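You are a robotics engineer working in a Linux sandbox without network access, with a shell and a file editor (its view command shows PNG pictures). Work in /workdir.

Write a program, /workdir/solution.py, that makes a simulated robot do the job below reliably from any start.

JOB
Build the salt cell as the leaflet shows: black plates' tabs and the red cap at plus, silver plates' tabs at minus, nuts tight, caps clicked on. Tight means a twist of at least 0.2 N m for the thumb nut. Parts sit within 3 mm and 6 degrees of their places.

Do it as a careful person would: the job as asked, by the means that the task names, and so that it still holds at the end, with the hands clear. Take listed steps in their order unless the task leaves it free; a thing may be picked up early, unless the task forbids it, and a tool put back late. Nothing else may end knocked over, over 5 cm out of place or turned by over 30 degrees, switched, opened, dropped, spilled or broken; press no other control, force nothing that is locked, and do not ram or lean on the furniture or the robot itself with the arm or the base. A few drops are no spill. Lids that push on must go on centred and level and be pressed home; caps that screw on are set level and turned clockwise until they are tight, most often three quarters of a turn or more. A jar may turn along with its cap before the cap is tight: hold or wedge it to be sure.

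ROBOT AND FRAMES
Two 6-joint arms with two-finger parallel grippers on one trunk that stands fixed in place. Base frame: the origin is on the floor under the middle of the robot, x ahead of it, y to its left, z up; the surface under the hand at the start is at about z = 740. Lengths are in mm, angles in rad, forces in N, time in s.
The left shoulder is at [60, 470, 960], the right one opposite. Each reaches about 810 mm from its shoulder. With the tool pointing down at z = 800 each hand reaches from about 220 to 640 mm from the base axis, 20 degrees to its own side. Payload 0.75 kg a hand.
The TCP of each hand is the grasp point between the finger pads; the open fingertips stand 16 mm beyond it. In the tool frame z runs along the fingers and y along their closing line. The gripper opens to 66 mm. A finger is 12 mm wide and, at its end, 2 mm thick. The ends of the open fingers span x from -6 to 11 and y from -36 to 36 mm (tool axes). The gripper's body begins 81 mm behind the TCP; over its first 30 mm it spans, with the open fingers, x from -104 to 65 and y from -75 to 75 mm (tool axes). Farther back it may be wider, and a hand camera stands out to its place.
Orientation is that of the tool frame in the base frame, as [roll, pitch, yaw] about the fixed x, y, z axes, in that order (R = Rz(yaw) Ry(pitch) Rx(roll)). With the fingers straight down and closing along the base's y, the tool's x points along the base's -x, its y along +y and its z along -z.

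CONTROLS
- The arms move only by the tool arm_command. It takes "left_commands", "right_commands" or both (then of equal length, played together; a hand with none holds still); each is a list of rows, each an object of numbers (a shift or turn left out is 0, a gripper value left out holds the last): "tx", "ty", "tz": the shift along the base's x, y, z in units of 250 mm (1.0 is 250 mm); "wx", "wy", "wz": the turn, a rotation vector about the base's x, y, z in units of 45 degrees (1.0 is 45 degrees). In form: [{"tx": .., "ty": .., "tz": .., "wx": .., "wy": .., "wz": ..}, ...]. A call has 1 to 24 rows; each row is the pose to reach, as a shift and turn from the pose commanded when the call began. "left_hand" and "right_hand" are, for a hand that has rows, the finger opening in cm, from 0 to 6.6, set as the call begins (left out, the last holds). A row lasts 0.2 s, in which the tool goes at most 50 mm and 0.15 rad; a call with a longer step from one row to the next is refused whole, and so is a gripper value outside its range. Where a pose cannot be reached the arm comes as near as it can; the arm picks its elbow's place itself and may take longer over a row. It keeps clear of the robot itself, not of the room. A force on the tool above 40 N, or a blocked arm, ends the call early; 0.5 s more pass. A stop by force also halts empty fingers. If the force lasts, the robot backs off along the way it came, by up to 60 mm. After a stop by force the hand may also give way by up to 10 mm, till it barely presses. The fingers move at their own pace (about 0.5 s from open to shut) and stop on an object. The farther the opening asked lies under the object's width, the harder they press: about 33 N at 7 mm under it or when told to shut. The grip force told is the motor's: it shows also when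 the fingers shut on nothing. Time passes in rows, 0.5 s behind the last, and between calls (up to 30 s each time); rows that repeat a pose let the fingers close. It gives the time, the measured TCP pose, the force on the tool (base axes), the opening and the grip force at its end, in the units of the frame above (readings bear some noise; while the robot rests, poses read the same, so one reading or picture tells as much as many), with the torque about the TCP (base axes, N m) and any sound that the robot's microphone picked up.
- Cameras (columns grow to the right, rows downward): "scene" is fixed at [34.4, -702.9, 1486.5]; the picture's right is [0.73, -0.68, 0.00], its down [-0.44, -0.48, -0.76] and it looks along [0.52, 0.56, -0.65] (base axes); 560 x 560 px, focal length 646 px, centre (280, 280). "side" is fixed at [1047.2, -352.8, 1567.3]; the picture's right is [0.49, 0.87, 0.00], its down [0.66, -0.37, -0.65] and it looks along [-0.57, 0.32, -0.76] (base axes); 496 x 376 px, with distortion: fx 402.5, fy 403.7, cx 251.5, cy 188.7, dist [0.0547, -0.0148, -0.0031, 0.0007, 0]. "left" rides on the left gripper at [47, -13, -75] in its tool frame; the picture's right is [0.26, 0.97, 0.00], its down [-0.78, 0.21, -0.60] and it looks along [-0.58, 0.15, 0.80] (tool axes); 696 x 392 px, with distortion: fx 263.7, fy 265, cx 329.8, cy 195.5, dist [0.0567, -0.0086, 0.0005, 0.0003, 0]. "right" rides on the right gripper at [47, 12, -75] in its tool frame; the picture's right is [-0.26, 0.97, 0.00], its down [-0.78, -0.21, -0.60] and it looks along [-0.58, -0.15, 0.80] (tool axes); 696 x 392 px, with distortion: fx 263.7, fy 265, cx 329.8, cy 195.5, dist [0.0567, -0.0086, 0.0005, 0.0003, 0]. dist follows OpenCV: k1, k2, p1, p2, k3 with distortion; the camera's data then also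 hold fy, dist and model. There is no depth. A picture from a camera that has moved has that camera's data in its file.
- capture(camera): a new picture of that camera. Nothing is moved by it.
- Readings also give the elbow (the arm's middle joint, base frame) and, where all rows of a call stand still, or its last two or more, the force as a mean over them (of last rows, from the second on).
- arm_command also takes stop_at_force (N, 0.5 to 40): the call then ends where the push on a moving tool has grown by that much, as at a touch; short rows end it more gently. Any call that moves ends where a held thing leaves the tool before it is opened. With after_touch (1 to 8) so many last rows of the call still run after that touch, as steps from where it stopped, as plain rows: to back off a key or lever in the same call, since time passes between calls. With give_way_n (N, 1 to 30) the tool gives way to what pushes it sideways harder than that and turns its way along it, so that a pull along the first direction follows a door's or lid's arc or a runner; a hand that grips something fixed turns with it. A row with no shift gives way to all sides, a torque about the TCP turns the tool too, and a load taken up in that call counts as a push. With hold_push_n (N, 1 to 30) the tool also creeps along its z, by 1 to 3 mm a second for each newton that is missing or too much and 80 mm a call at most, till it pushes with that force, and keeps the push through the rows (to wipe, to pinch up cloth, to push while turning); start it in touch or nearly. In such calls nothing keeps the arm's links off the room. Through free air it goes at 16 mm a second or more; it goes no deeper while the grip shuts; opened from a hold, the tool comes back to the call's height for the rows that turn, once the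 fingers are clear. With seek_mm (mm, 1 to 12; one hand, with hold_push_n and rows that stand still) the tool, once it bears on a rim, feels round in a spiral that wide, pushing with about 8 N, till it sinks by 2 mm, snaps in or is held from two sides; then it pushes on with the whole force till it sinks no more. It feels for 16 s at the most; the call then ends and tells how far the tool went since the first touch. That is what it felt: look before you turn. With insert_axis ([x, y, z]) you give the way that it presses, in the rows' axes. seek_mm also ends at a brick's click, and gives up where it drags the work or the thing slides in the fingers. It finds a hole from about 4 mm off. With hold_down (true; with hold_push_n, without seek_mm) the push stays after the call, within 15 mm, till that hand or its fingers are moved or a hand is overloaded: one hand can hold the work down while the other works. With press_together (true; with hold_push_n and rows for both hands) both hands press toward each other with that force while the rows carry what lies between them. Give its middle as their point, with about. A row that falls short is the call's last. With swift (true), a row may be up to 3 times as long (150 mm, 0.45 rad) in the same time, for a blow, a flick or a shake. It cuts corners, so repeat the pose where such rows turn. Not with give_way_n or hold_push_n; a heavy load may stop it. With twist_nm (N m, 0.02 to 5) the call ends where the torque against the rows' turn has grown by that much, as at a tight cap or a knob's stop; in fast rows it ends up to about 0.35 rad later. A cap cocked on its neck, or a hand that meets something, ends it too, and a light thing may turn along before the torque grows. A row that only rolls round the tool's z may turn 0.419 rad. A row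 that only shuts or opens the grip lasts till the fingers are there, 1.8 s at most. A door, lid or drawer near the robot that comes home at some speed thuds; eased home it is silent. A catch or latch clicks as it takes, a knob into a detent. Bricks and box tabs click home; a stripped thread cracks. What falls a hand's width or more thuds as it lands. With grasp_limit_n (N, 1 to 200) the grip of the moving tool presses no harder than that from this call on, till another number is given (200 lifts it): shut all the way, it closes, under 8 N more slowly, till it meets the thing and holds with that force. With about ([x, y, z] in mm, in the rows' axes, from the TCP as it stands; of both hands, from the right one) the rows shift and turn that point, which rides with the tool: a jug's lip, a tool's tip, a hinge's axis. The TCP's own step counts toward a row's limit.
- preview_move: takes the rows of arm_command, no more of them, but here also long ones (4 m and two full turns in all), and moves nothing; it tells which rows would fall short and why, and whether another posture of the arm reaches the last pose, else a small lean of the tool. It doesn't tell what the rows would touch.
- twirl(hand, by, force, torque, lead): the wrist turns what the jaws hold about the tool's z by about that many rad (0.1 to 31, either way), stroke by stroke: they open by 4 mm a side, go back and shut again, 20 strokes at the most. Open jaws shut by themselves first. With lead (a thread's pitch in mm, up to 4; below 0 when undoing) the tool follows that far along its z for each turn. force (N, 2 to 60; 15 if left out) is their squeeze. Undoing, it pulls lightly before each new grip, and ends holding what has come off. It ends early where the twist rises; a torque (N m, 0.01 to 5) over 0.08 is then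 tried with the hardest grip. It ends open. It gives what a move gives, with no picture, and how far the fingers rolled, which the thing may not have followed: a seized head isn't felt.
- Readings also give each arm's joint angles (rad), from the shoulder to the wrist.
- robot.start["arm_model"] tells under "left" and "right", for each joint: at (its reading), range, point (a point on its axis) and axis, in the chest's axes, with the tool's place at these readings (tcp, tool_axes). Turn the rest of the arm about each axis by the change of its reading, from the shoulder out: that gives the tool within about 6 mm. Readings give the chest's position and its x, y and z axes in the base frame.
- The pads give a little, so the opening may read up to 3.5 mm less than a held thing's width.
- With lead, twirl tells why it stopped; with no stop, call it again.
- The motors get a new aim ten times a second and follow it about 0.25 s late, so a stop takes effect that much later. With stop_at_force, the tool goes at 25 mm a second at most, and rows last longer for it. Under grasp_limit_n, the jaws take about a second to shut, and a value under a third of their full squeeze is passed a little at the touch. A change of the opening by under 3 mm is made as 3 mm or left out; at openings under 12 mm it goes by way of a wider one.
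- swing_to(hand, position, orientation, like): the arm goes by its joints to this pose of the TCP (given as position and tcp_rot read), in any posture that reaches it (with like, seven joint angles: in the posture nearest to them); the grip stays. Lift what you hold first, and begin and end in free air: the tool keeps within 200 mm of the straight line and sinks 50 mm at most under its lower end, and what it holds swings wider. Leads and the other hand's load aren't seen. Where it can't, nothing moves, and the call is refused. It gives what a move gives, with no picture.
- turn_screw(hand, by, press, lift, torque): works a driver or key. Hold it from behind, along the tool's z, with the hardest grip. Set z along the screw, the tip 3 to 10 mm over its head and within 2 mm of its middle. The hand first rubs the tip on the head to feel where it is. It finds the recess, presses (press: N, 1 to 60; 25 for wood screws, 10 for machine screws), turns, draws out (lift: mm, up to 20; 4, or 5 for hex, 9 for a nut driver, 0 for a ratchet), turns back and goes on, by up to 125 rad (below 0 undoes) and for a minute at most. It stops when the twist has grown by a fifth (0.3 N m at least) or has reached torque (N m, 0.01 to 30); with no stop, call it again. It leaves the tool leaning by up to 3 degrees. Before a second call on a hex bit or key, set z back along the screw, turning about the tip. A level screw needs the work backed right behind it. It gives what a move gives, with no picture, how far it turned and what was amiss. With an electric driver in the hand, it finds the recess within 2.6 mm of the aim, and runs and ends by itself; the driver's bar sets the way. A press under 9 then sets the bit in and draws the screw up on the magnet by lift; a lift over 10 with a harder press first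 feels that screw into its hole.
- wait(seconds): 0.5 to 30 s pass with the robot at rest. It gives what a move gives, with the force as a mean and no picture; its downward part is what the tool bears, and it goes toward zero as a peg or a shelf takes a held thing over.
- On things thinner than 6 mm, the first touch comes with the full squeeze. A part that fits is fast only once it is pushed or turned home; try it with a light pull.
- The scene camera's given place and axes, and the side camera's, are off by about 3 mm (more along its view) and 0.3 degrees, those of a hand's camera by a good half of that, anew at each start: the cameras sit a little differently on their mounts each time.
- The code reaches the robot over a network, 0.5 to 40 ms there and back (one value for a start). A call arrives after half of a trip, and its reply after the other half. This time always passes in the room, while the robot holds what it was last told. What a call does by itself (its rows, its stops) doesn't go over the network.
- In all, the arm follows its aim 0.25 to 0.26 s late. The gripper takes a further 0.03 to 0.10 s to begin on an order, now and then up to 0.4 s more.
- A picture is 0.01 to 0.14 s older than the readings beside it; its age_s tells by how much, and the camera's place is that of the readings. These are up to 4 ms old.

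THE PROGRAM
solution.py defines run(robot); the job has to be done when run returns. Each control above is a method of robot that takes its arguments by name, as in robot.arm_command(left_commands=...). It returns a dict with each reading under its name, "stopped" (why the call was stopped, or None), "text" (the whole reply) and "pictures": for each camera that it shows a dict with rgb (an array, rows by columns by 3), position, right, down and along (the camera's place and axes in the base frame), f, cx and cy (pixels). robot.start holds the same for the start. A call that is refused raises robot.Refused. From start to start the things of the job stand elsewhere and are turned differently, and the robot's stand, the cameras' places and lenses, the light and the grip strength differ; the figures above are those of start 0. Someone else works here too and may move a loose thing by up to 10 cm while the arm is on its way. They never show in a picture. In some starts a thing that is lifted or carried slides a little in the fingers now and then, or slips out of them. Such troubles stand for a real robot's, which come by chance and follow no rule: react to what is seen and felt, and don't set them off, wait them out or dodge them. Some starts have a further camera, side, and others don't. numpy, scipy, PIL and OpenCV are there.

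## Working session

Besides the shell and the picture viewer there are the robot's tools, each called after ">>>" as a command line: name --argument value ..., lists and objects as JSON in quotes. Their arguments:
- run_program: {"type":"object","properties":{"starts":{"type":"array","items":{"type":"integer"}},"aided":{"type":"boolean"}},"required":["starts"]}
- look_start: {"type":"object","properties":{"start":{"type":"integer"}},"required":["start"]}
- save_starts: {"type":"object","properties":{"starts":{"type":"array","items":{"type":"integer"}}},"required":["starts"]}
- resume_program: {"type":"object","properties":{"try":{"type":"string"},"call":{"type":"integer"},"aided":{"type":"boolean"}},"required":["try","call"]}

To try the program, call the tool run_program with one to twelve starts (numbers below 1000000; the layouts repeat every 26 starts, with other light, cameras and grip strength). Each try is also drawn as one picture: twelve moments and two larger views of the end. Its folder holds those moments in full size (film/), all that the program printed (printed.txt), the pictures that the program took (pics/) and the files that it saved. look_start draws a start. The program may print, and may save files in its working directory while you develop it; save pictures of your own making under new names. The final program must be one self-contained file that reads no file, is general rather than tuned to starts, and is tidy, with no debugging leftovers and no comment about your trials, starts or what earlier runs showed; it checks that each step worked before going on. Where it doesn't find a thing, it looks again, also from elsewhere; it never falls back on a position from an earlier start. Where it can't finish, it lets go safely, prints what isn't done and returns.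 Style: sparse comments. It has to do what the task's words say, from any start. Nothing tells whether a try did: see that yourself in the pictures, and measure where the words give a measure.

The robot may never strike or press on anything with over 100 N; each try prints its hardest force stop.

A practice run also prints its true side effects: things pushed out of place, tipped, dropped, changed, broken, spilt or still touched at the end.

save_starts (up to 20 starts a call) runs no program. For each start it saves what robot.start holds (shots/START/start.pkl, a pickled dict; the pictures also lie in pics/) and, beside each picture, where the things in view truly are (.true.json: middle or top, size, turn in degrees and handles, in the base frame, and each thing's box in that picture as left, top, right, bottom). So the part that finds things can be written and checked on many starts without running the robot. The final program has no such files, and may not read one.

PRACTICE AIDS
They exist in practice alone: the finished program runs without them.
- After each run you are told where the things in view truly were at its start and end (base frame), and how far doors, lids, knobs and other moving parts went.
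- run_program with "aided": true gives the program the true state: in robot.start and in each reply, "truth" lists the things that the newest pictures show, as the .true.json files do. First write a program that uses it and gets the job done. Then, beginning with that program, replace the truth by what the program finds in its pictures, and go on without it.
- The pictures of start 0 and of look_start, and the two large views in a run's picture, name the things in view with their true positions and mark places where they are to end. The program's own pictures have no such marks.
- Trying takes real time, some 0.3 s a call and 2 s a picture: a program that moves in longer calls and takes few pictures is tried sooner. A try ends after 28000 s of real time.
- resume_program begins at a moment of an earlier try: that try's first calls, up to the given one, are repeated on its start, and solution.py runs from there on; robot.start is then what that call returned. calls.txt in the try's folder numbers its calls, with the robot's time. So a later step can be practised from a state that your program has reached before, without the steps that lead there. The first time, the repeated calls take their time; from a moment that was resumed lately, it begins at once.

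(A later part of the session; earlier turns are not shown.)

View /workdir/v/scenes0.png

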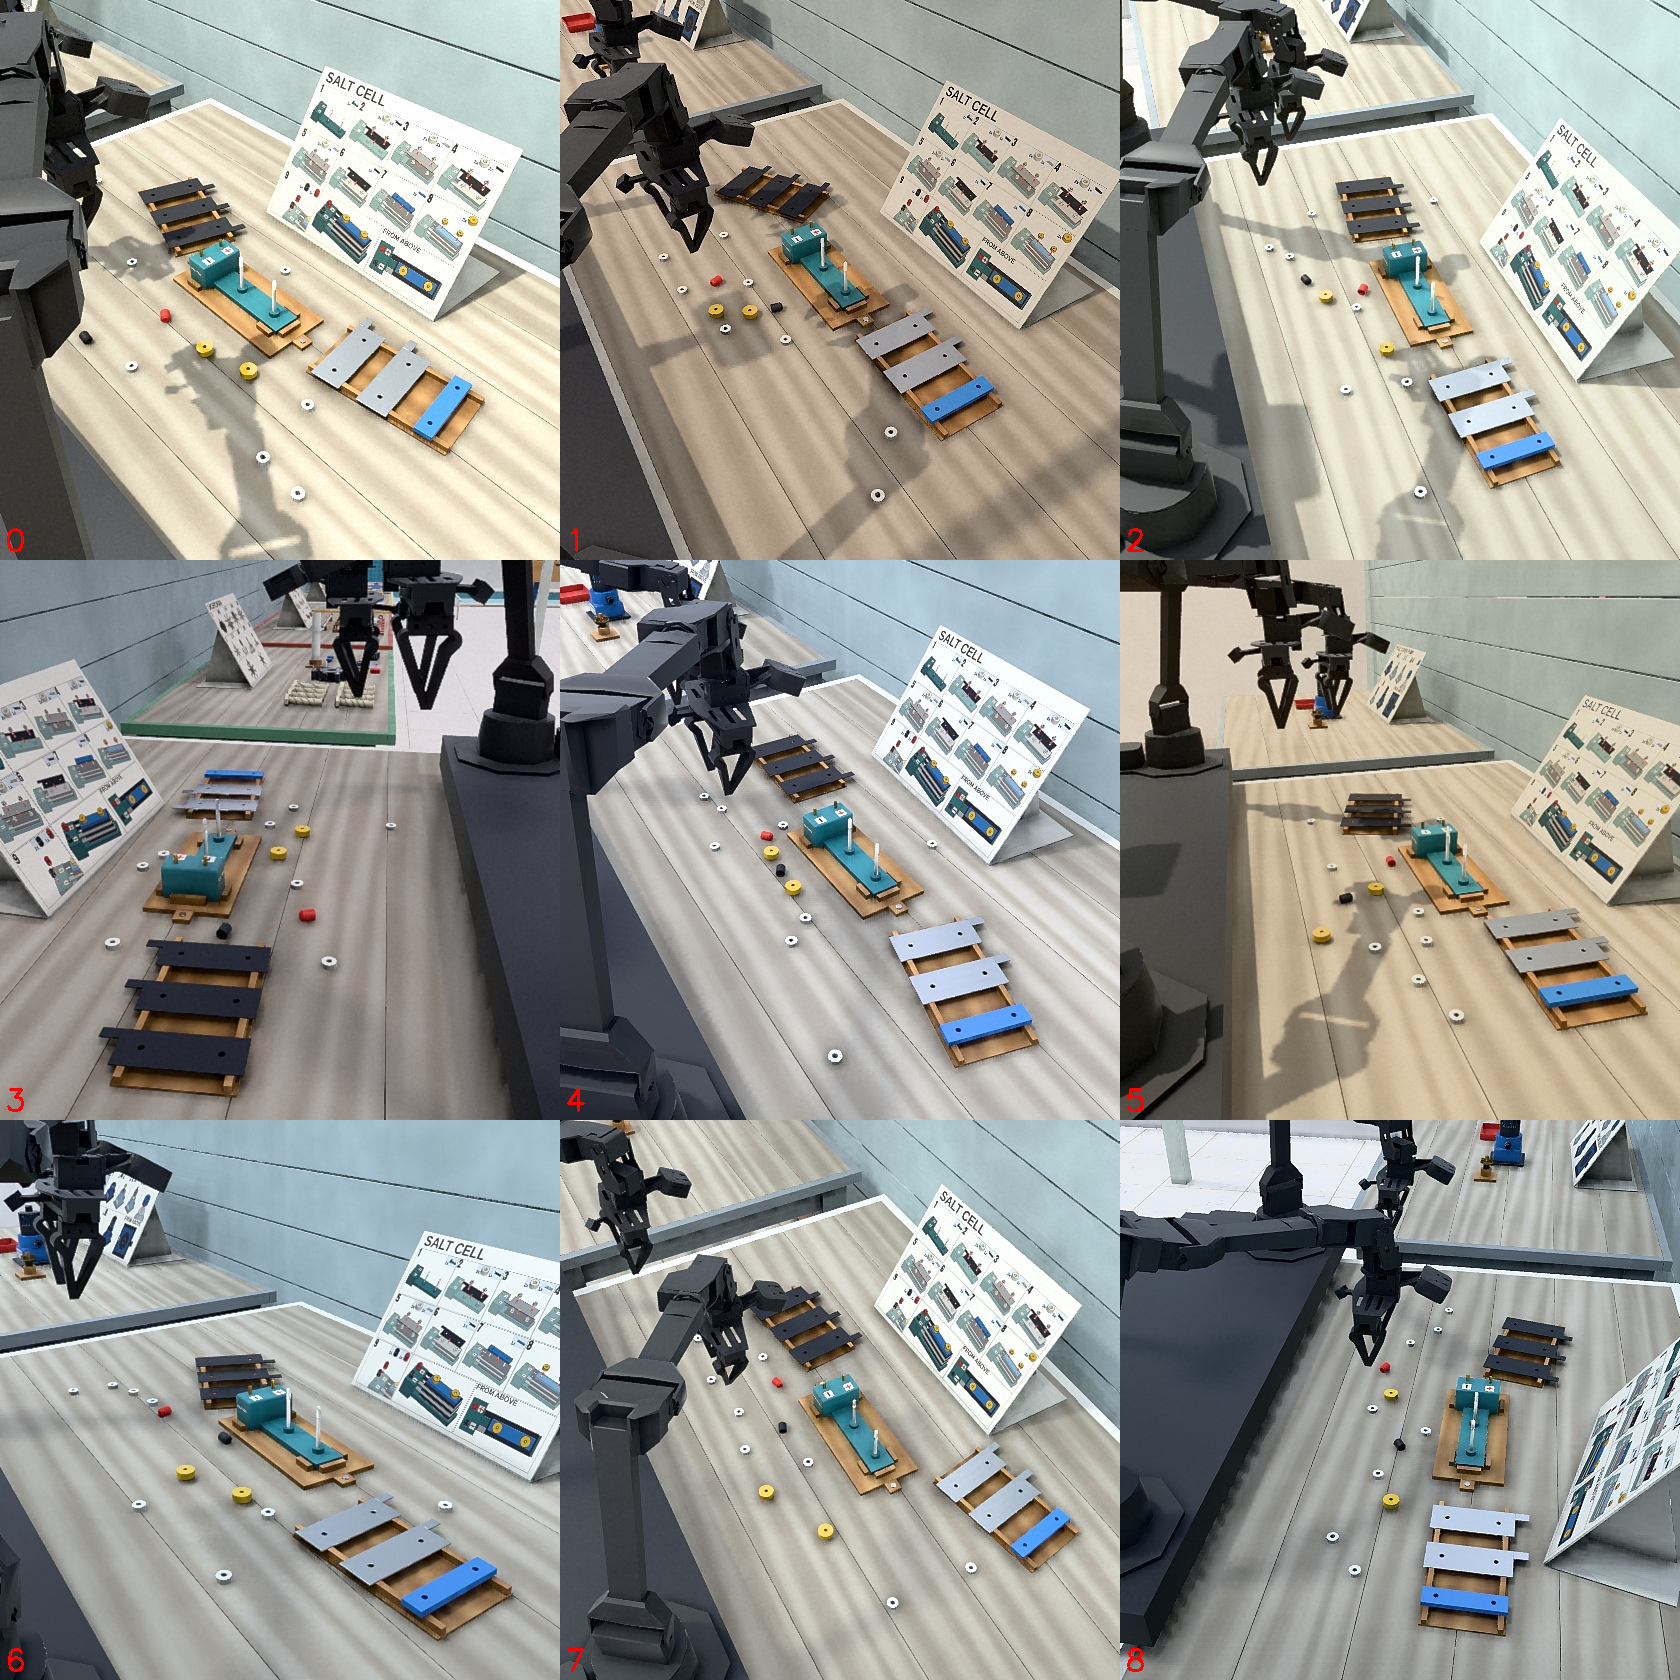

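View /workdir/v/leaf0.png

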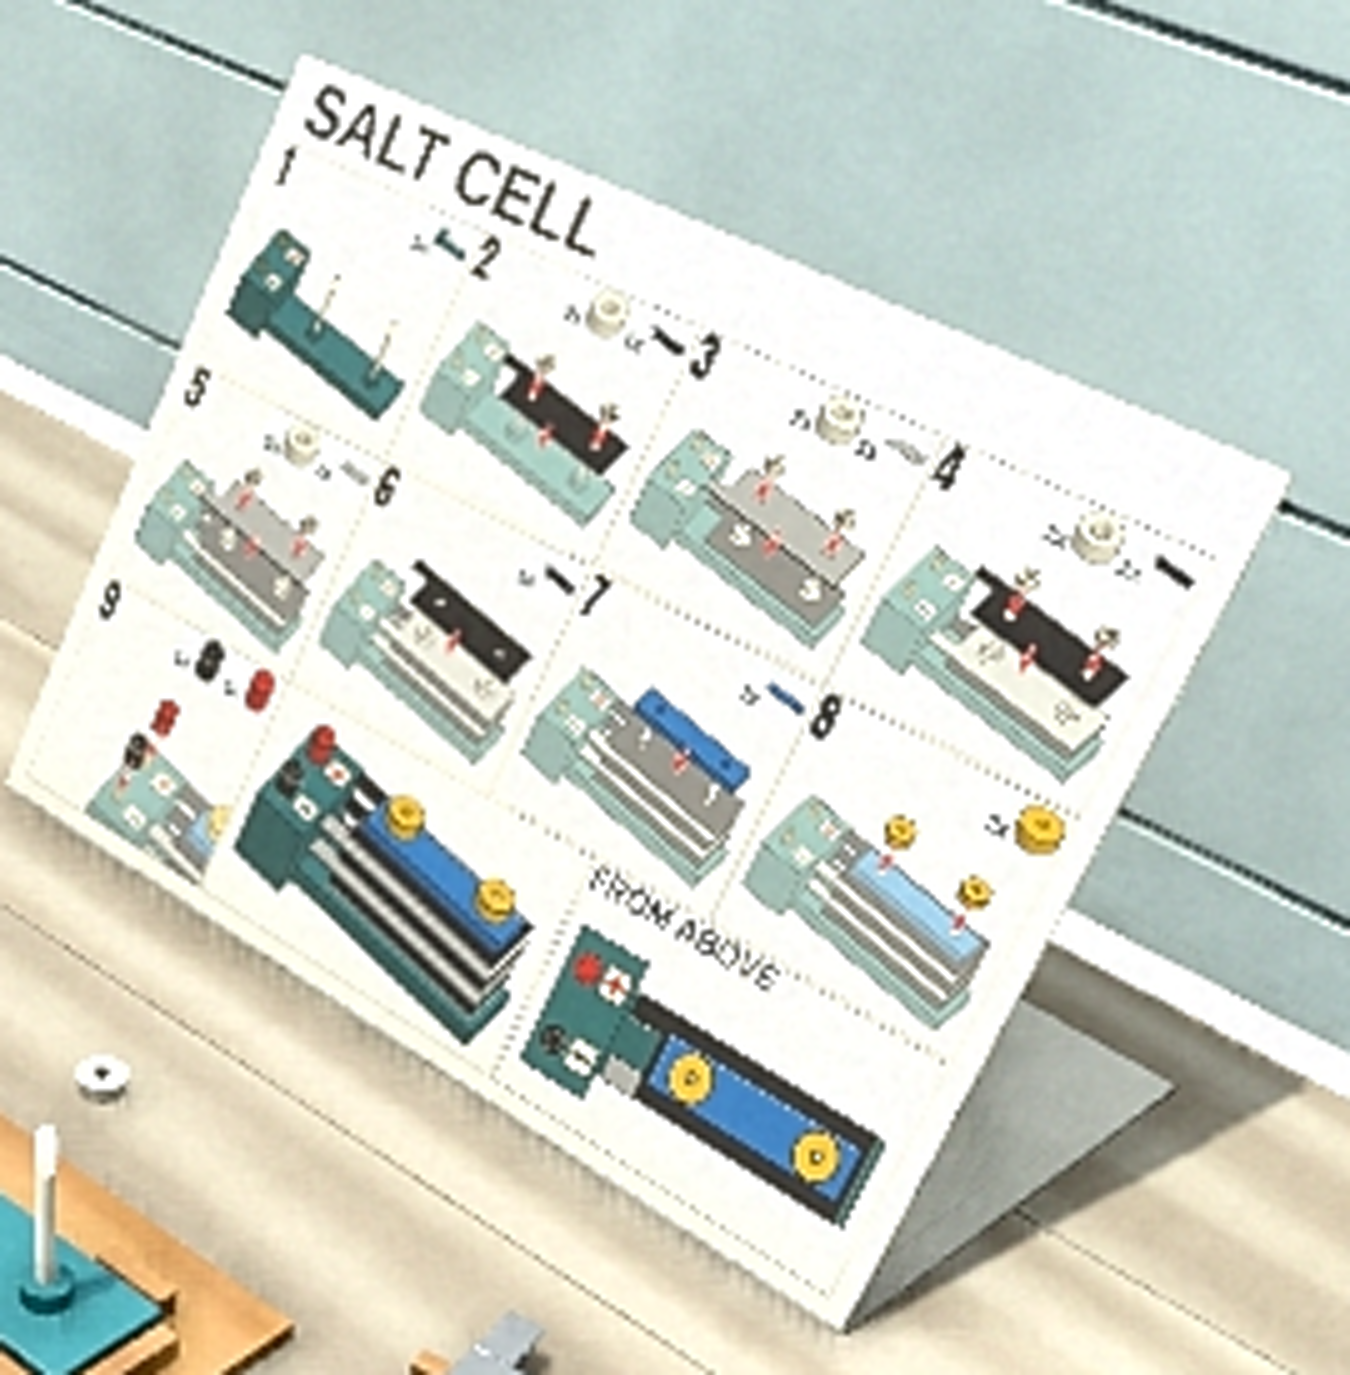

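View /workdir/v/scenes1.png

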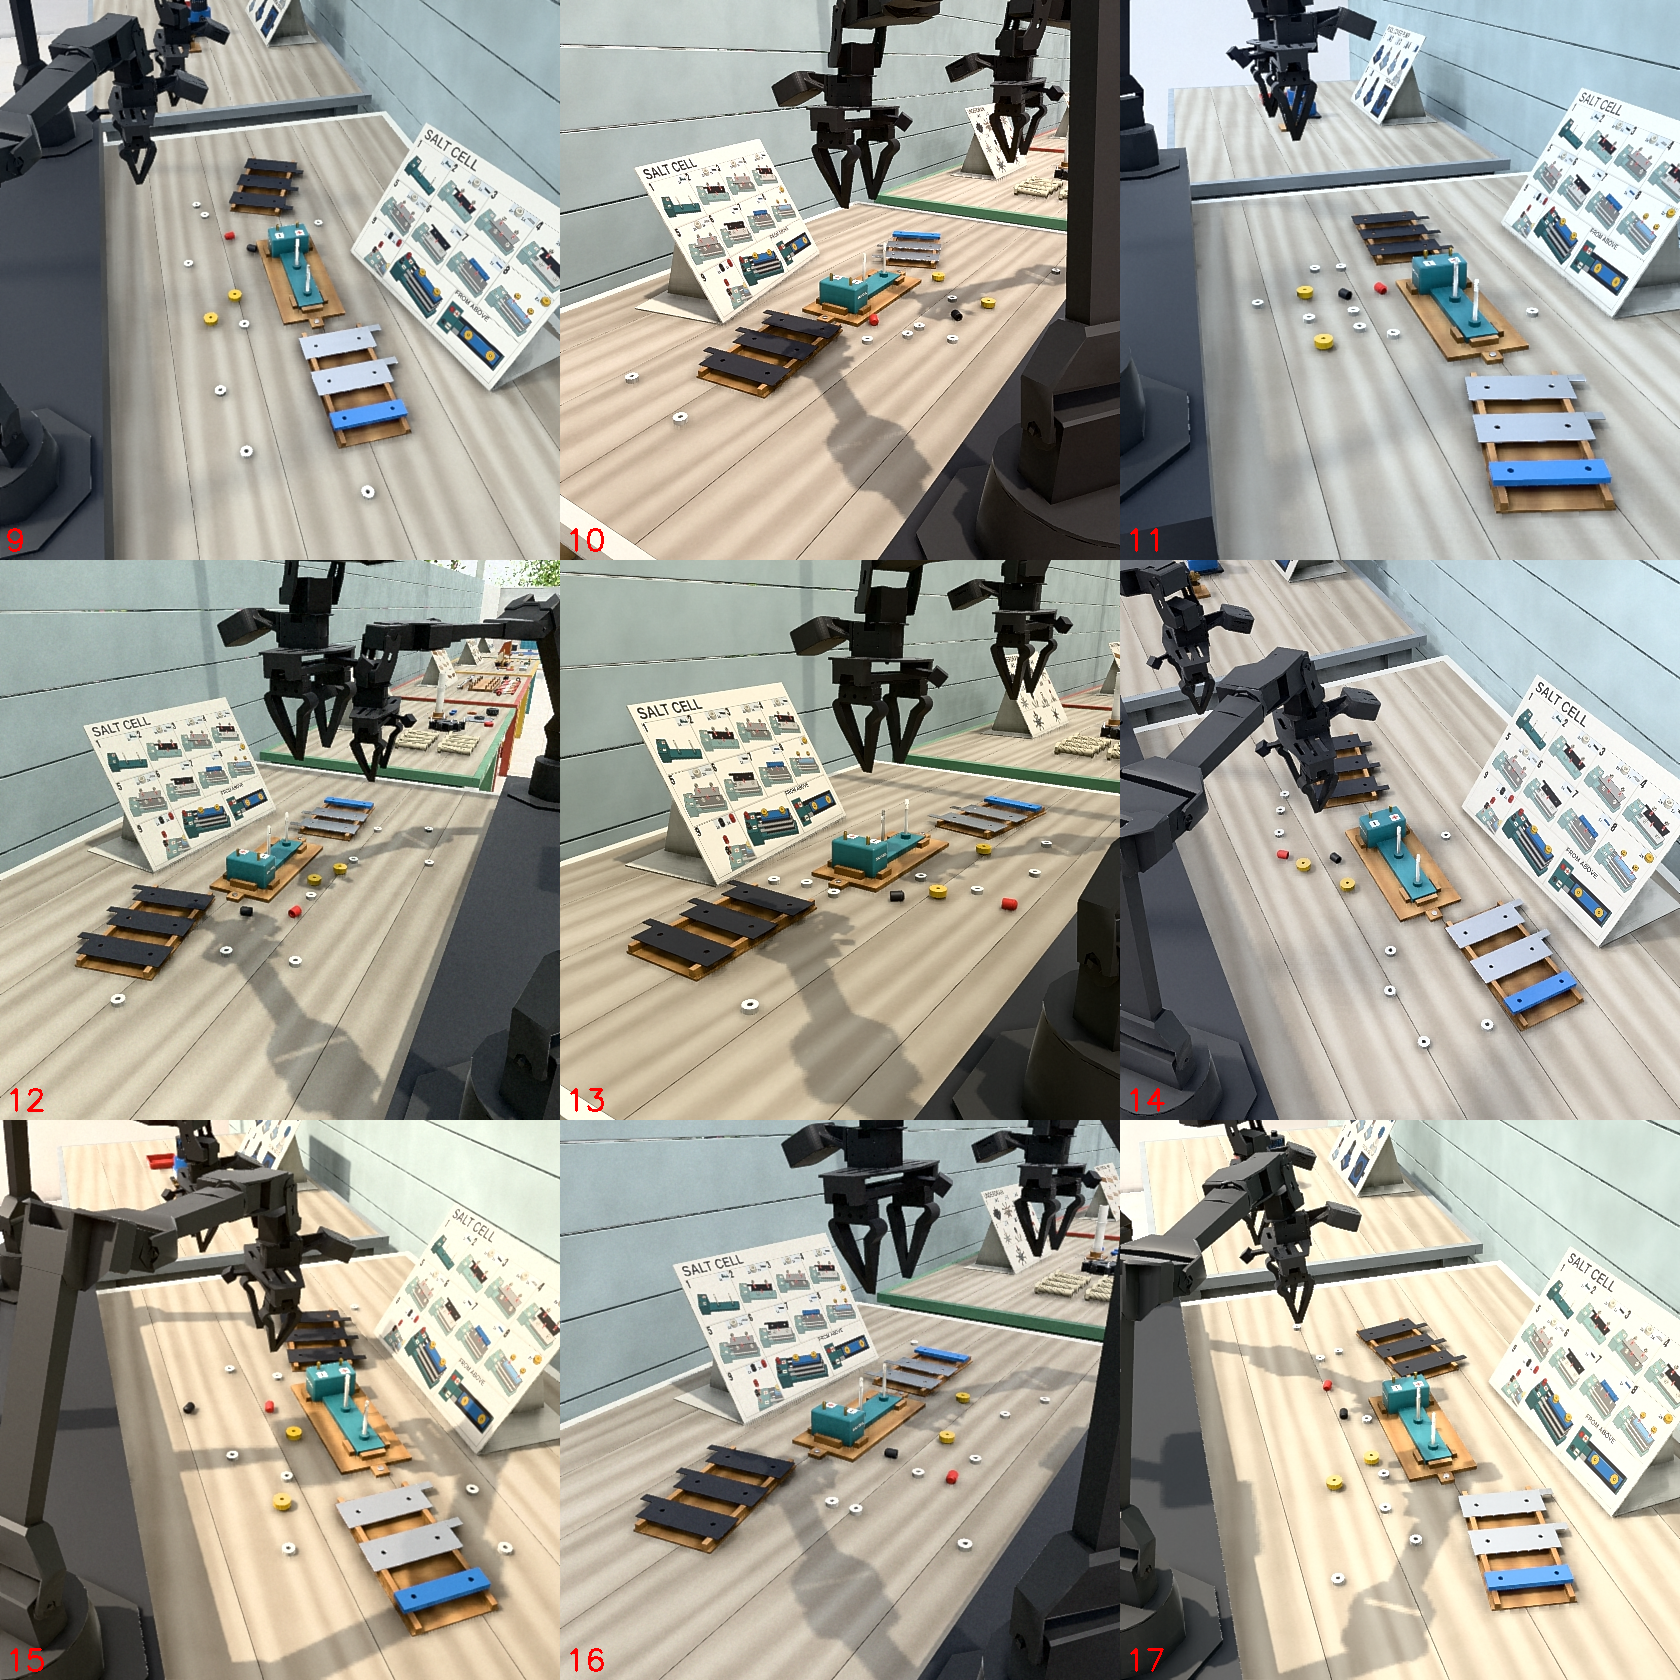

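View /workdir/v/scenes2.png

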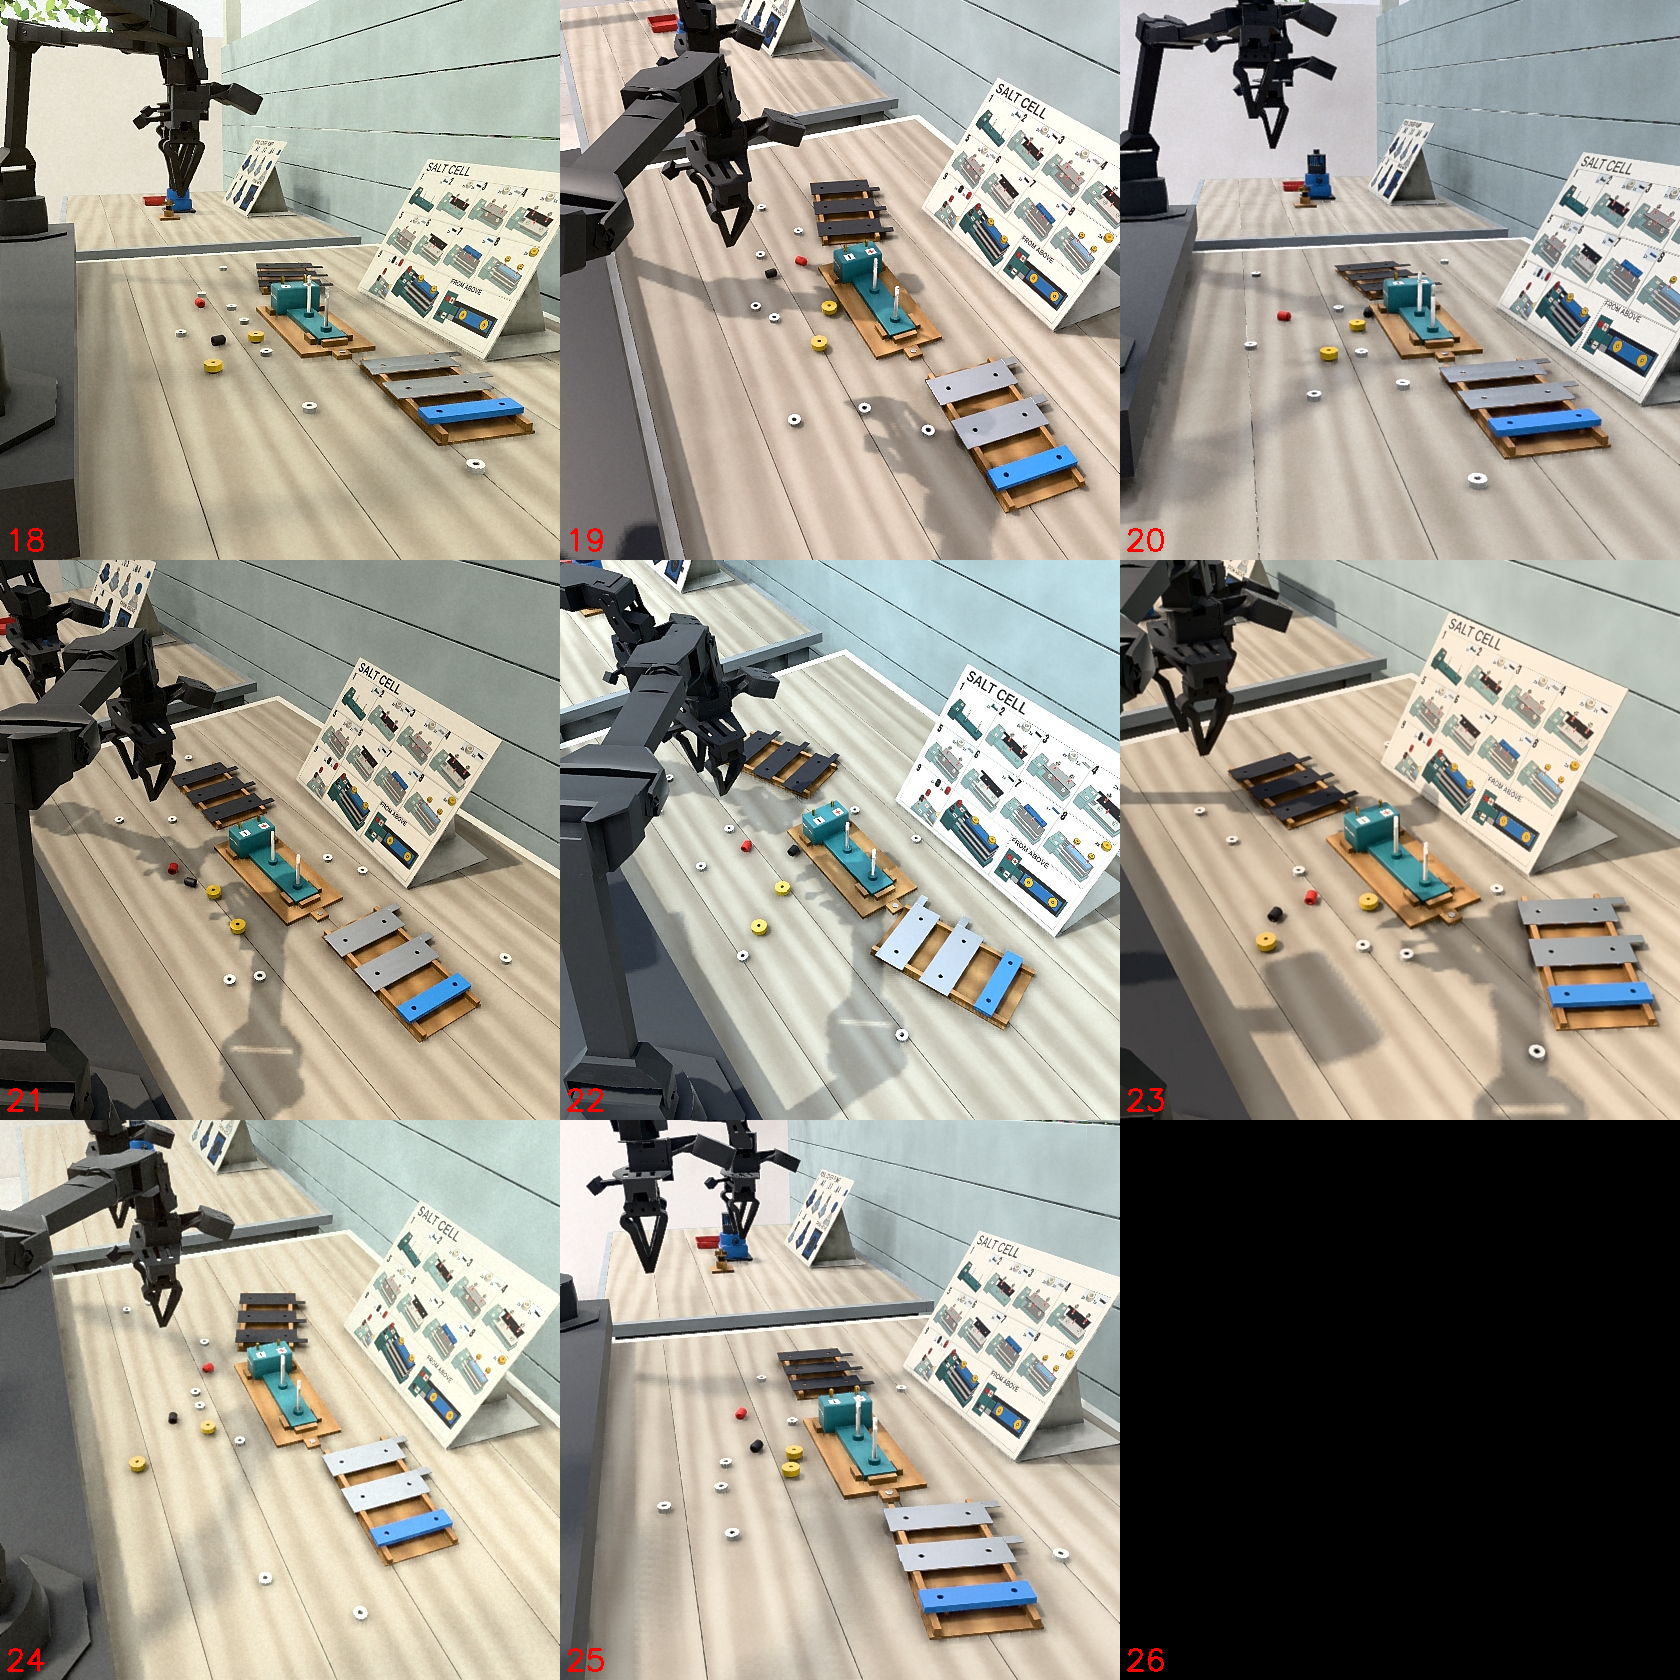

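```bash
cd /workdir; cat > dev/lay.py <<'E'
import json,glob
for i in range(26):
    th={}
    for f in glob.glob(f'shots/{i}/pics/*.true.json'):
        for t in json.load(open(f))['things']:
            th[(t['name'],tuple(t['centre']))]=t
    out={}
    for (n,c),t in sorted(th.items()):
        out.setdefault(n,[]).append((int(c[0]),int(c[1]))+((int(t['yaw']),) if 'plate' in n or 'bar' in n else ())+(('T',t['tilt']) if t['tilt'] else ()))
    print(i,{k.split()[0]:v for k,v in out.items()})
print(th)
E
python3 dev/lay.py | cut -c1-520; python3 -c "import cv2,scipy,numpy;print(cv2.__version__,scipy.__version__,numpy.__version__)"; python3 -c "import mujoco"; which gcc g++; python3 -c "import torch"; python3 -c "import matplotlib"
```

```text
0 {'anode': [(611, 125, 163), (634, 201, 163), (658, 278, 163)], 'cathode': [(588, -279, -172), (599, -358, -172)], 'clamp': [(600, -439, 8)], 'spacer': [(323, -66), (359, -393), (362, -323), (442, 304), (463, 146), (468, -301), (562, 433), (652, -59)], 'thumb': [(425, -116), (445, -197)]}
1 {'anode': [(610, 369, -150), (650, 299, -150), (691, 230, -150)], 'cathode': [(631, -300, 180), (631, -220, 180)], 'clamp': [(620, -380, 0)], 'spacer': [(354, 89), (357, 202), (383, -47), (433, -441), (460, -124), (467, 43), (487, 206), (505, -369)], 'thumb': [(385, -1), (435, -35)]}
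2 {'anode': [(555, 169, 173), (564, 249, 173), (573, 328, 173)], 'cathode': [(563, -314, -177), (567, -394, -177)], 'clamp': [(560, -475, 3)], 'spacer': [(309, 174), (343, 131), (353, -261), (401, -491), (422, 269), (428, -65), (454, -277), (694, 234)], 'thumb': [(380, -20), (446, -194)]}
3 {'anode': [(488, 277, -178), (491, 197, -178), (494, 117, -178)], 'cathode': [(595, -354, -176), (600, -434, -176)], 'clamp': [(594, -515, 4)], 'spacer': [(275, -324), (349, 96), (411, -91), (454, -384), (484, -299), (618, 96), (632, -157), (651, -112)], 'thumb': [(424, -270), (452, -180)]}
4 {'anode': [(624, 131, 179), (625, 211, 179), (627, 291, 179)], 'cathode': [(542, -428, 166), (562, -351, 166)], 'clamp': [(511, -503, -14)], 'spacer': [(323, -435), (364, 44), (371, -230), (409, 203), (413, -198), (421, 145), (497, 37), (698, -153)], 'thumb': [(428, -129), (439, -29)]}
5 {'anode': [(475, 180, 163), (498, 257, 163), (520, 334, 163)], 'cathode': [(612, -356, 178), (615, -276, 178)], 'clamp': [(598, -436, -2)], 'spacer': [(342, 247), (351, 10), (369, -260), (407, -345), (431, -421), (445, -263), (457, -184), (622, 178)], 'thumb': [(301, -213), (408, -101)]}
6 {'anode': [(625, 177, 157), (656, 251, 157), (687, 325, 157)], 'cathode': [(542, -260, -174), (550, -339, -174)], 'clamp': [(547, -420, 6)], 'spacer': [(333, -70), (357, -263), (380, 361), (449, 350), (466, -175), (469, 300), (480, 240), (669, -282)], 'thumb': [(419, -28), (456, -124)]}
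7 {'anode': [(590, 226, -174), (598, 147, -174), (607, 67, -174)], 'cathode': [(695, -354, -169), (711, -432, -169)], 'clamp': [(716, -513, 11)], 'spacer': [(349, -106), (359, 90), (375, -15), (379, 215), (434, -501), (440, -187), (477, 100), (580, -507)], 'thumb': [(343, -215), (399, -336)]}
8 {'anode': [(631, 147, 169), (647, 225, 169), (662, 304, 169)], 'cathode': [(577, -375, -180), (577, -295, -180)], 'clamp': [(566, -456, 0)], 'spacer': [(356, -356), (357, -24), (395, 217), (399, -203), (402, -415), (446, 278), (462, 367), (464, -75)], 'thumb': [(385, 19), (432, -268)]}
9 {'anode': [(534, 198, 156), (566, 271, 156), (599, 345, 156)], 'cathode': [(581, -350, 180), (581, -270, 180)], 'clamp': [(570, -430, 0)], 'spacer': [(338, 20), (351, -320), (371, -443), (382, 230), (395, 184), (418, -179), (528, -547), (641, 94)], 'thumb': [(360, -156), (414, -104)]}
10 {'anode': [(554, 289, -174), (562, 209, -174), (570, 130, -174)], 'cathode': [(579, -298, -159), (609, -372, -159)], 'clamp': [(627, -451, 21)], 'spacer': [(270, -407), (332, 19), (399, -140), (399, 6), (401, 45), (448, 99), (536, 417), (671, 387)], 'thumb': [(331, -147), (466, -226)]}
11 {'anode': [(551, 76, 177), (555, 156, 177), (559, 236, 177)], 'cathode': [(537, -477, 166), (557, -399, 166)], 'clamp': [(507, -552, -14)], 'spacer': [(263, -57), (331, -127), (371, 49), (397, -175), (400, -123), (416, 43), (439, -207), (660, -202)], 'thumb': [(338, -210), (338, -48)]}
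12 {'anode': [(614, 295, -170), (629, 216, -170), (643, 137, -170)], 'cathode': [(526, -291, -177), (531, -371, -177)], 'clamp': [(524, -451, 3)], 'spacer': [(275, -215), (312, -393), (378, 199), (413, -163), (416, -342), (432, 11), (479, 220), (548, 374)], 'thumb': [(421, -104), (447, -39)]}
13 {'anode': [(599, 272, -180), (599, 352, -180), (600, 192, -180)], 'cathode': [(497, -393, 172), (509, -314, 172)], 'clamp': [(475, -471, -8)], 'spacer': [(317, -142), (345, -292), (365, -26), (440, 397), (459, -25), (536, 104), (591, 96), (641, 115)], 'thumb': [(407, 22), (424, -191)]}
14 {'anode': [(550, 122, 169), (565, 200, 169), (580, 279, 169)], 'cathode': [(625, -322, -177), (629, -402, -177)], 'clamp': [(621, -482, 3)], 'spacer': [(373, 60), (397, 124), (412, -372), (419, -479), (422, 169), (447, -299), (520, -492), (664, -83)], 'thumb': [(384, -48), (439, -130)]}
15 {'anode': [(587, 134, 168), (604, 212, 168), (621, 290, 168)], 'cathode': [(528, -288, -178), (531, -368, -178)], 'clamp': [(522, -448, 2)], 'spacer': [(340, -103), (365, -317), (397, 151), (407, -177), (477, 99), (644, -403), (662, -288), (727, 325)], 'thumb': [(383, -232), (449, -83)]}
16 {'anode': [(592, 325, -170), (606, 246, -170), (620, 168, -170)], 'cathode': [(581, -350, 180), (581, -270, 180)], 'clamp': [(570, -430, 0)], 'spacer': [(257, 164), (310, -337), (331, -49), (350, -233), (387, 38), (413, 173), (451, 175), (673, -503)], 'thumb': [(397, -86), (441, -252)]}
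17 {'anode': [(610, 299, -169), (625, 220, -169), (641, 142, -169)], 'cathode': [(603, -383, 170), (618, -304, 170)], 'clamp': [(578, -460, -10)], 'spacer': [(327, -371), (415, 386), (433, -247), (435, 237), (454, -167), (456, -330), (469, -5), (478, 254)], 'thumb': [(370, -168), (445, -123)]}
18 {'anode': [(608, 183, 167), (626, 261, 167), (645, 339, 167)], 'cathode': [(623, -372, 177), (627, -292, 177)], 'clamp': [(608, -451, -3)], 'spacer': [(336, -41), (413, 186), (442, -363), (445, -166), (449, 81), (451, -7), (502, 398), (556, -539)], 'thumb': [(356, -208), (445, -106)]}
19 {'anode': [(653, 194, 164), (675, 271, 164), (697, 348, 164)], 'cathode': [(653, -334, 176), (658, -254, 176)], 'clamp': [(637, -413, -4)], 'spacer': [(379, -209), (400, 49), (420, 8), (452, 190), (480, -230), (505, 353), (546, -301), (547, 237)], 'thumb': [(467, -83), (515, -9)]}
20 {'anode': [(544, 209, -172), (554, 129, -172), (565, 50, -172)], 'cathode': [(599, -395, -179), (600, -475, -179)], 'clamp': [(589, -555, 1)], 'spacer': [(286, -204), (306, 226), (357, -402), (436, -47), (438, -267), (470, -391), (487, -633), (712, 256)], 'thumb': [(391, -274), (451, -157)]}
21 {'anode': [(596, 95, 179), (598, 175, 179), (600, 255, 179)], 'cathode': [(591, -416, 178), (593, -336, 178)], 'clamp': [(578, -496, -2)], 'spacer': [(352, -294), (370, 198), (393, -314), (463, 139), (608, 353), (654, -141), (686, -207), (734, -497)], 'thumb': [(417, -207), (424, -110)]}
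22 {'anode': [(560, 230, -156), (593, 157, -156), (625, 84, -156)], 'cathode': [(538, -368, -159), (567, -443, -159)], 'clamp': [(586, -521, 21)], 'spacer': [(284, -250), (304, 154), (311, -33), (364, 239), (400, 28), (413, -501), (635, -65), (685, -198)], 'thumb': [(332, -217), (407, -165)]}
23 {'anode': [(508, 320, -176), (514, 241, -176), (520, 161, -176)], 'cathode': [(657, -365, 152), (696, -294, 152)], 'clamp': [(610, -430, -28)], 'spacer': [(346, 247), (361, 134), (416, 3), (417, -193), (457, -237), (497, -449), (642, -190), (748, 291)], 'thumb': [(310, -123), (467, -121)]}
24 {'anode': [(592, 121, 160), (620, 196, 160), (647, 271, 160)], 'cathode': [(622, -357, 179), (623, -277, 179)], 'clamp': [(609, -437, -1)], 'spacer': [(323, 353), (378, 370), (386, -437), (394, -42), (397, 1), (435, -160), (456, 162), (483, -529)], 'thumb': [(260, -160), (392, -110)]}
25 {'anode': [(573, 187, 178), (577, 267, 178), (580, 347, 178)], 'cathode': [(586, -367, 172), (597, -288, 172)], 'clamp': [(564, -445, -8)], 'spacer': [(255, -156), (333, -242), (333, -125), (348, -56), (455, 266), (472, 60), (696, 147), (700, -388)], 'thumb': [(435, -110), (450, -59)]}
{('anode plate', (580.0, 347.0, 755.0)): {'name': 'anode plate', 'centre': [580.0, 347.0, 755.0], 'size': [152.0, 50.0, 2.0], 'yaw': 178.0, 'tilt': 0, 'foot_top_z': [754.0, 756.0], 'box': [265, 96, 326, 193]}, ('spacer ring', (348.0, -56.0, 744.0)): {'name': 'spacer ring', 'centre': [348.0, -56.0, 744.0], 'size': [17.0, 17.0, 8.0], 'yaw': -119.0, 'tilt': 0, 'foot_top_z': [740.0, 748.0]}, ('spacer ring', (700.0, -388.0, 744.0)): {'name': 'spacer ring', 'centre': [700.0, -388.0, 744.0], 'size': [17.0, 17.0, 8.0], 'ya
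4.12.0 1.16.1 2.3.5which: no gcc in (/usr/local/sbin:/usr/local/bin:/usr/sbin:/usr/bin:/sbin:/bin)
which: no g++ in (/usr/local/sbin:/usr/local/bin:/usr/sbin:/usr/bin:/sbin:/bin)
Traceback (most recent call last):
  File "<string>", line 1, in <module>
    import torch
ModuleNotFoundError: No module named 'torch'
Traceback (most recent call last):
  File "<string>", line 1, in <module>
    import matplotlib
ModuleNotFoundError: No module named 'matplotlib'
```

```bash
cd /workdir; cat > dev/u.py <<'E'
import numpy as np,cv2,pickle,json,glob
from PIL import Image
from scipy.spatial.transform import Rotation as Rot
np.set_printoptions(precision=2,suppress=True,linewidth=170)
def K(p): return np.array([[p['f'],0,p['cx']],[0,p.get('fy',p['f']),p['cy']],[0,0,1.]])
def D(p): return np.array(p.get('dist',np.zeros(5)),float)
def CR(p): return Rot.from_matrix(np.array([p['right'],p['down'],p['along']]).T).as_matrix()
def proj(p,X,R=None,c=None):
    R=CR(p) if R is None else R; c=np.array(p['position']) if c is None else c
    Y=(np.atleast_2d(X)-c)@R
    return cv2.projectPoints(Y.astype(float),np.zeros(3),np.zeros(3),K(p),D(p))[0][:,0]
def back(p,uv,z,R=None,c=None):
    R=CR(p) if R is None else R; c=np.array(p['position']) if c is None else c
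    n=cv2.undistortPoints(np.array(uv,float).reshape(-1,1,2),K(p),D(p))[:,0]
    d=np.c_[n,np.ones(len(n))]@R.T
    return c+d*((z-c[2])/d[:,2])[:,None]
def start(i): return pickle.load(open(f'/workdir/shots/{i}/start.pkl','rb'))
def truth(i):
    th={}
    for f in glob.glob(f'/workdir/shots/{i}/pics/*.true.json'):
        for t in json.load(open(f))['things']: th[(t['name'],tuple(t['centre']))]=t
    return list(th.values())
def save(name,im,s=1):
    if s!=1: im=cv2.resize(im,None,fx=s,fy=s,interpolation=cv2.INTER_CUBIC)
    Image.fromarray(im).save(f'/workdir/v/{name}.png')
def tile(ims,n):
    h=max(i.shape[0] for i in ims); w=max(i.shape[1] for i in ims)
    ims=[np.pad(i,((0,h-i.shape[0]),(0,w-i.shape[1]),(0,0))) for i in ims]
    while len(ims)%n: ims.append(np.zeros_like(ims[0]))
    return np.vstack([np.hstack(ims[j:j+n]) for j in range(0,len(ims),n)])
E
cd dev; python3 -c "
from u import *
p=start(0)['pictures']['scene']
print(back(p,[[241,288],[275,313]],758), back(p,[[241,256],[275,281]],830))
print(back(p,[[166,316],[86,337]],746))
print(back(p,[[267,215],[436,320]],740))
"
cat > /workdir/solution.py <<'E'
import numpy as np, pickle, time
from scipy.spatial.transform import Rotation as Rot
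np.set_printoptions(precision=2,suppress=True,linewidth=170)
LOG=[]
def down(yaw,pitch=0):
    return (Rot.from_euler('z',yaw,degrees=True)*Rot.from_euler('y',pitch,degrees=True)).as_matrix()@np.diag([-1.,1,-1])
def run(robot):
    s=robot.start
    cmd={h:[np.array(s[h+'_position']),Rot.from_euler('xyz',s[h+'_tcp_rot']).as_matrix()] for h in('left','right')}
    def go(h,p,R=None,hand=None,extra=1,tag='',**kw):
        p0,R0=cmd[h]; R=R0 if R is None else R; p=np.array(p,float)
        d=p-p0; w=Rot.from_matrix(R@R0.T).as_rotvec()
        n=int(max(1,np.ceil(np.linalg.norm(d)/40),np.ceil(np.linalg.norm(w)/.14)))
        rows=[dict(zip(('tx','ty','tz','wx','wy','wz'),map(float,np.r_[d/250,w/(np.pi/4)]*min(1,(i+1)/n)))) for i in range(n+extra)]
        a={h+'_commands':rows}
        if hand is not None: a[h+'_hand']=hand
        t=time.time()
        r=robot.arm_command(**a,**kw)
        cmd[h]=[p,R]
        Rr=Rot.from_euler('xyz',r[h+'_tcp_rot']).as_matrix()
        print(tag,h,'t',r['t'],'cmd',p,'err',np.array(r[h+'_position'])-p,'rot',np.degrees(Rot.from_matrix(Rr@R.T).as_rotvec()),'F',r[h+'_contact_force'],r['stopped'],list(r['pictures']),round(time.time()-t,2))
        LOG.append(dict(kind='move',h=h,p=p,R=R,r=r,tag=tag))
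        return r
    def cap(c,tag=''):
        t=time.time(); r=robot.capture(camera=c); LOG.append(dict(kind='cap',h=c,r=r,tag=tag)); print('cap',c,round(time.time()-t,2),r.get('t')); return r
    r=go('left',[350,330,1000],down(0)); print(r['text'])
    r=go('right',[480,-50,930],down(0)); r=cap('right'); print(r['text'],r.keys())
    go('right',[560,-50,900],down(0)); cap('right')
    go('right',[560,-50,900],down(90)); cap('right')
    go('right',[560,-100,870],down(90)); cap('right')
    go('right',[560,-20,870],down(90)); cap('right'); cap('scene'); cap('side')
    go('right',[560,-20,870],down(90),hand=1.7,extra=3); cap('right')
    p=np.array([560,-20,870.])
    for ax in range(3):
        for d in [1]*6+[-1]*12+[1]*6:
            p=p+np.eye(3)[ax]*d; go('right',p,extra=0)
    go('right',[400,-100,900],down(90),hand=6.6); cap('right')
    go('right',[400,30,800],down(0)); cap('right')
    go('right',[700,-50,950],down(0,-40)); cap('right')
    go('right',[400,-200,950],down(0)); 
    pickle.dump(LOG,open('log.pkl','wb'))
E
```

```text
[[ 551.24  -49.22  758.  ]
 [ 551.81 -134.57  758.  ]] [[ 551.54  -53.23  830.  ]
 [ 549.77 -137.33  830.  ]]
[[423.23  -7.55 746.  ]
 [301.26  39.64 746.  ]]
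[[ 746.9   101.64  740.  ]
 [ 748.74 -314.81  740.  ]]
```

>>> run_program --starts '[0]' --aided true

```text
start 0: the program ran to its end; ended at 78 s after 94 calls; force stops 2, the hardest at 40 N; side effects: none; picture: runs/004_start0/film.png
truly, at the start (base frame, mm): anode plate middle [658.0, 278.0, 755.0], turned 163.0 degrees; spacer ring middle [442.0, 304.0, 744.0], turned -94.0 degrees; spacer ring middle [468.0, -301.0, 744.0], turned 27.0 degrees; cathode plate middle [588.0, -279.0, 755.0], turned -172.0 degrees; spacer ring middle [323.0, -66.0, 744.0], turned 165.0 degrees; spacer ring middle [652.0, -59.0, 744.0], turned 40.0 degrees; anode plate middle [634.0, 201.0, 755.0], turned 163.0 degrees; spacer ring middle [562.0, 433.0, 744.0], turned 125.0 degrees; spacer ring middle [362.0, -323.0, 744.0], turned 5.0 degrees; cathode plate middle [599.0, -358.0, 755.0], turned -172.0 degrees; spacer ring middle [463.0, 146.0, 744.0], turned -97.0 degrees; spacer ring middle [359.0, -393.0, 744.0], turned 49.0 degrees; anode plate middle [611.0, 125.0, 755.0], turned 163.0 degrees; clamp bar middle [600.0, -439.0, 758.0], turned 8.0 degrees; thumb nut middle [425.0, -116.0, 747.0], turned -53.0 degrees; thumb nut middle [445.0, -197.0, 747.0], turned 143.0 degrees
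truly, at the end (base frame, mm): anode plate middle [658.0, 278.0, 755.0], turned 163.0 degrees; spacer ring middle [442.0, 304.0, 744.0], turned -94.0 degrees; spacer ring middle [468.0, -301.0, 744.0], turned 27.0 degrees; cathode plate middle [588.0, -279.0, 755.0], turned -172.0 degrees; spacer ring middle [323.0, -66.0, 744.0], turned 165.0 degrees; spacer ring middle [652.0, -59.0, 744.0], turned 40.0 degrees; anode plate middle [634.0, 201.0, 755.0], turned 163.0 degrees; spacer ring middle [562.0, 433.0, 744.0], turned 125.0 degrees; spacer ring middle [362.0, -323.0, 744.0], turned 5.0 degrees; cathode plate middle [599.0, -358.0, 755.0], turned -172.0 degrees; spacer ring middle [463.0, 146.0, 744.0], turned -97.0 degrees; spacer ring middle [359.0, -393.0, 744.0], turned 49.0 degrees; anode plate middle [611.0, 125.0, 755.0], turned 163.0 degrees; clamp bar middle [600.0, -439.0, 758.0], turned 8.0 degrees; thumb nut middle [425.0, -116.0, 747.0], turned -53.0 degrees; thumb nut middle [445.0, -197.0, 747.0], turned 143.0 degrees
.  ] F [-15.0, -15.0, -2.1] None [] 0.43
 right t 55.9 cmd [560. -20. 873.] err [-103.7  -32.1    4.4] rot [-2.63  4.1  -0.11] F [-19.9, -21.7, -1.6] None [] 0.44
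 right t 56.6 cmd [560. -20. 872.] err [-103.8  -32.3    5.2] rot [-2.46  4.1  -0.1 ] F [-0.3, -0.1, 3.8] None [] 0.45
 right t 57.6 cmd [560. -20. 871.] err [-103.6  -31.9    4.9] rot [-2.46  3.99 -0.1 ] F [-0.9, -0.8, 2.4] None [] 0.5
 right t 58.3 cmd [560. -20. 870.] err [-104.   -31.7    5.7] rot [-2.46  3.99 -0.1 ] F [0.1, -1.0, 4.2] None [] 0.42
 right t 59.2 cmd [560. -20. 869.] err [-104.1  -31.3    4.3] rot [-2.46  3.99 -0.1 ] F [8.2, 8.5, 5.1] None [] 0.48
 right t 59.9 cmd [560. -20. 868.] err [-104.2  -31.3    4. ] rot [-2.46  3.99 -0.1 ] F [7.8, 8.9, 5.6] None [] 0.69
 right t 60.7 cmd [560. -20. 867.] err [-104.1  -31.2    4.5] rot [-2.41  3.93 -0.09] F [7.2, 8.0, 5.3] None [] 0.42
 right t 61.4 cmd [560. -20. 866.] err [-104.8  -31.7    1.7] rot [-2.63  4.1  -0.11] F [10.7, 10.0, 4.3] None [] 0.43
 right t 62.2 cmd [560. -20. 865.] err [-105.1  -31.9    0.9] rot [-2.69  4.22 -0.11] F [11.2, 11.9, 4.8] None [] 0.42
 right t 62.9 cmd [560. -20. 864.] err [-105.   -31.8    1.8] rot [-2.69  4.22 -0.11] F [-4.4, -3.6, 1.7] None [] 0.42
 right t 63.7 cmd [560. -20. 865.] err [-105.2  -32.    -0.3] rot [-2.69  4.22 -0.11] F [11.3, 11.9, 4.5] None [] 0.43
 right t 64.4 cmd [560. -20. 866.] err [-105.3  -32.    -1.3] rot [-2.81  4.27 -0.12] F [-10.7, -13.7, -2.0] None [] 0.42
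 right t 65.2 cmd [560. -20. 867.] err [-105.4  -32.1   -2.2] rot [-2.81  4.39 -0.12] F [-12.8, -14.4, -2.1] None [] 0.71
 right t 65.9 cmd [560. -20. 868.] err [-104.8  -31.7    2.4] rot [-2.69  4.22 -0.11] F [-21.2, -21.8, -3.4] None [] 0.46
 right t 66.7 cmd [560. -20. 869.] err [-105.2  -31.7    2. ] rot [-2.81  4.27 -0.12] F [-20.2, -21.8, -2.8] None [] 0.44
 right t 67.4 cmd [560. -20. 870.] err [-105.1  -31.7    1.1] rot [-2.81  4.27 -0.12] F [-18.7, -20.6, -2.8] None [] 0.45
 right t 69.2 cmd [ 400. -100.  900.] err [-104.6  -31.1   -2. ] rot [-3.62  4.49  0.08] F [11.9, 17.5, -1.0] None [] 1.09
cap right 0.68 None
 right t 72.4 cmd [400.  30. 800.] err [-104.9  -36.2    4.8] rot [ 2.21  2.18 -0.02] F [-9.7, -19.8, 4.1] None [] 1.74
cap right 0.81 None
 right t 75.0 cmd [700. -50. 950.] err [-108.   -29.1   -1. ] rot [1.85 2.88 1.98] F [-23.8, -21.4, -3.9] None [] 1.37
cap right 0.58 None
 right t 77.6 cmd [ 400. -200.  950.] err [-103.4  -29.5   -0.6] rot [ 2.22  2.51 -0.43] F [12.5, 11.5, -0.7] None [] 1.44
```

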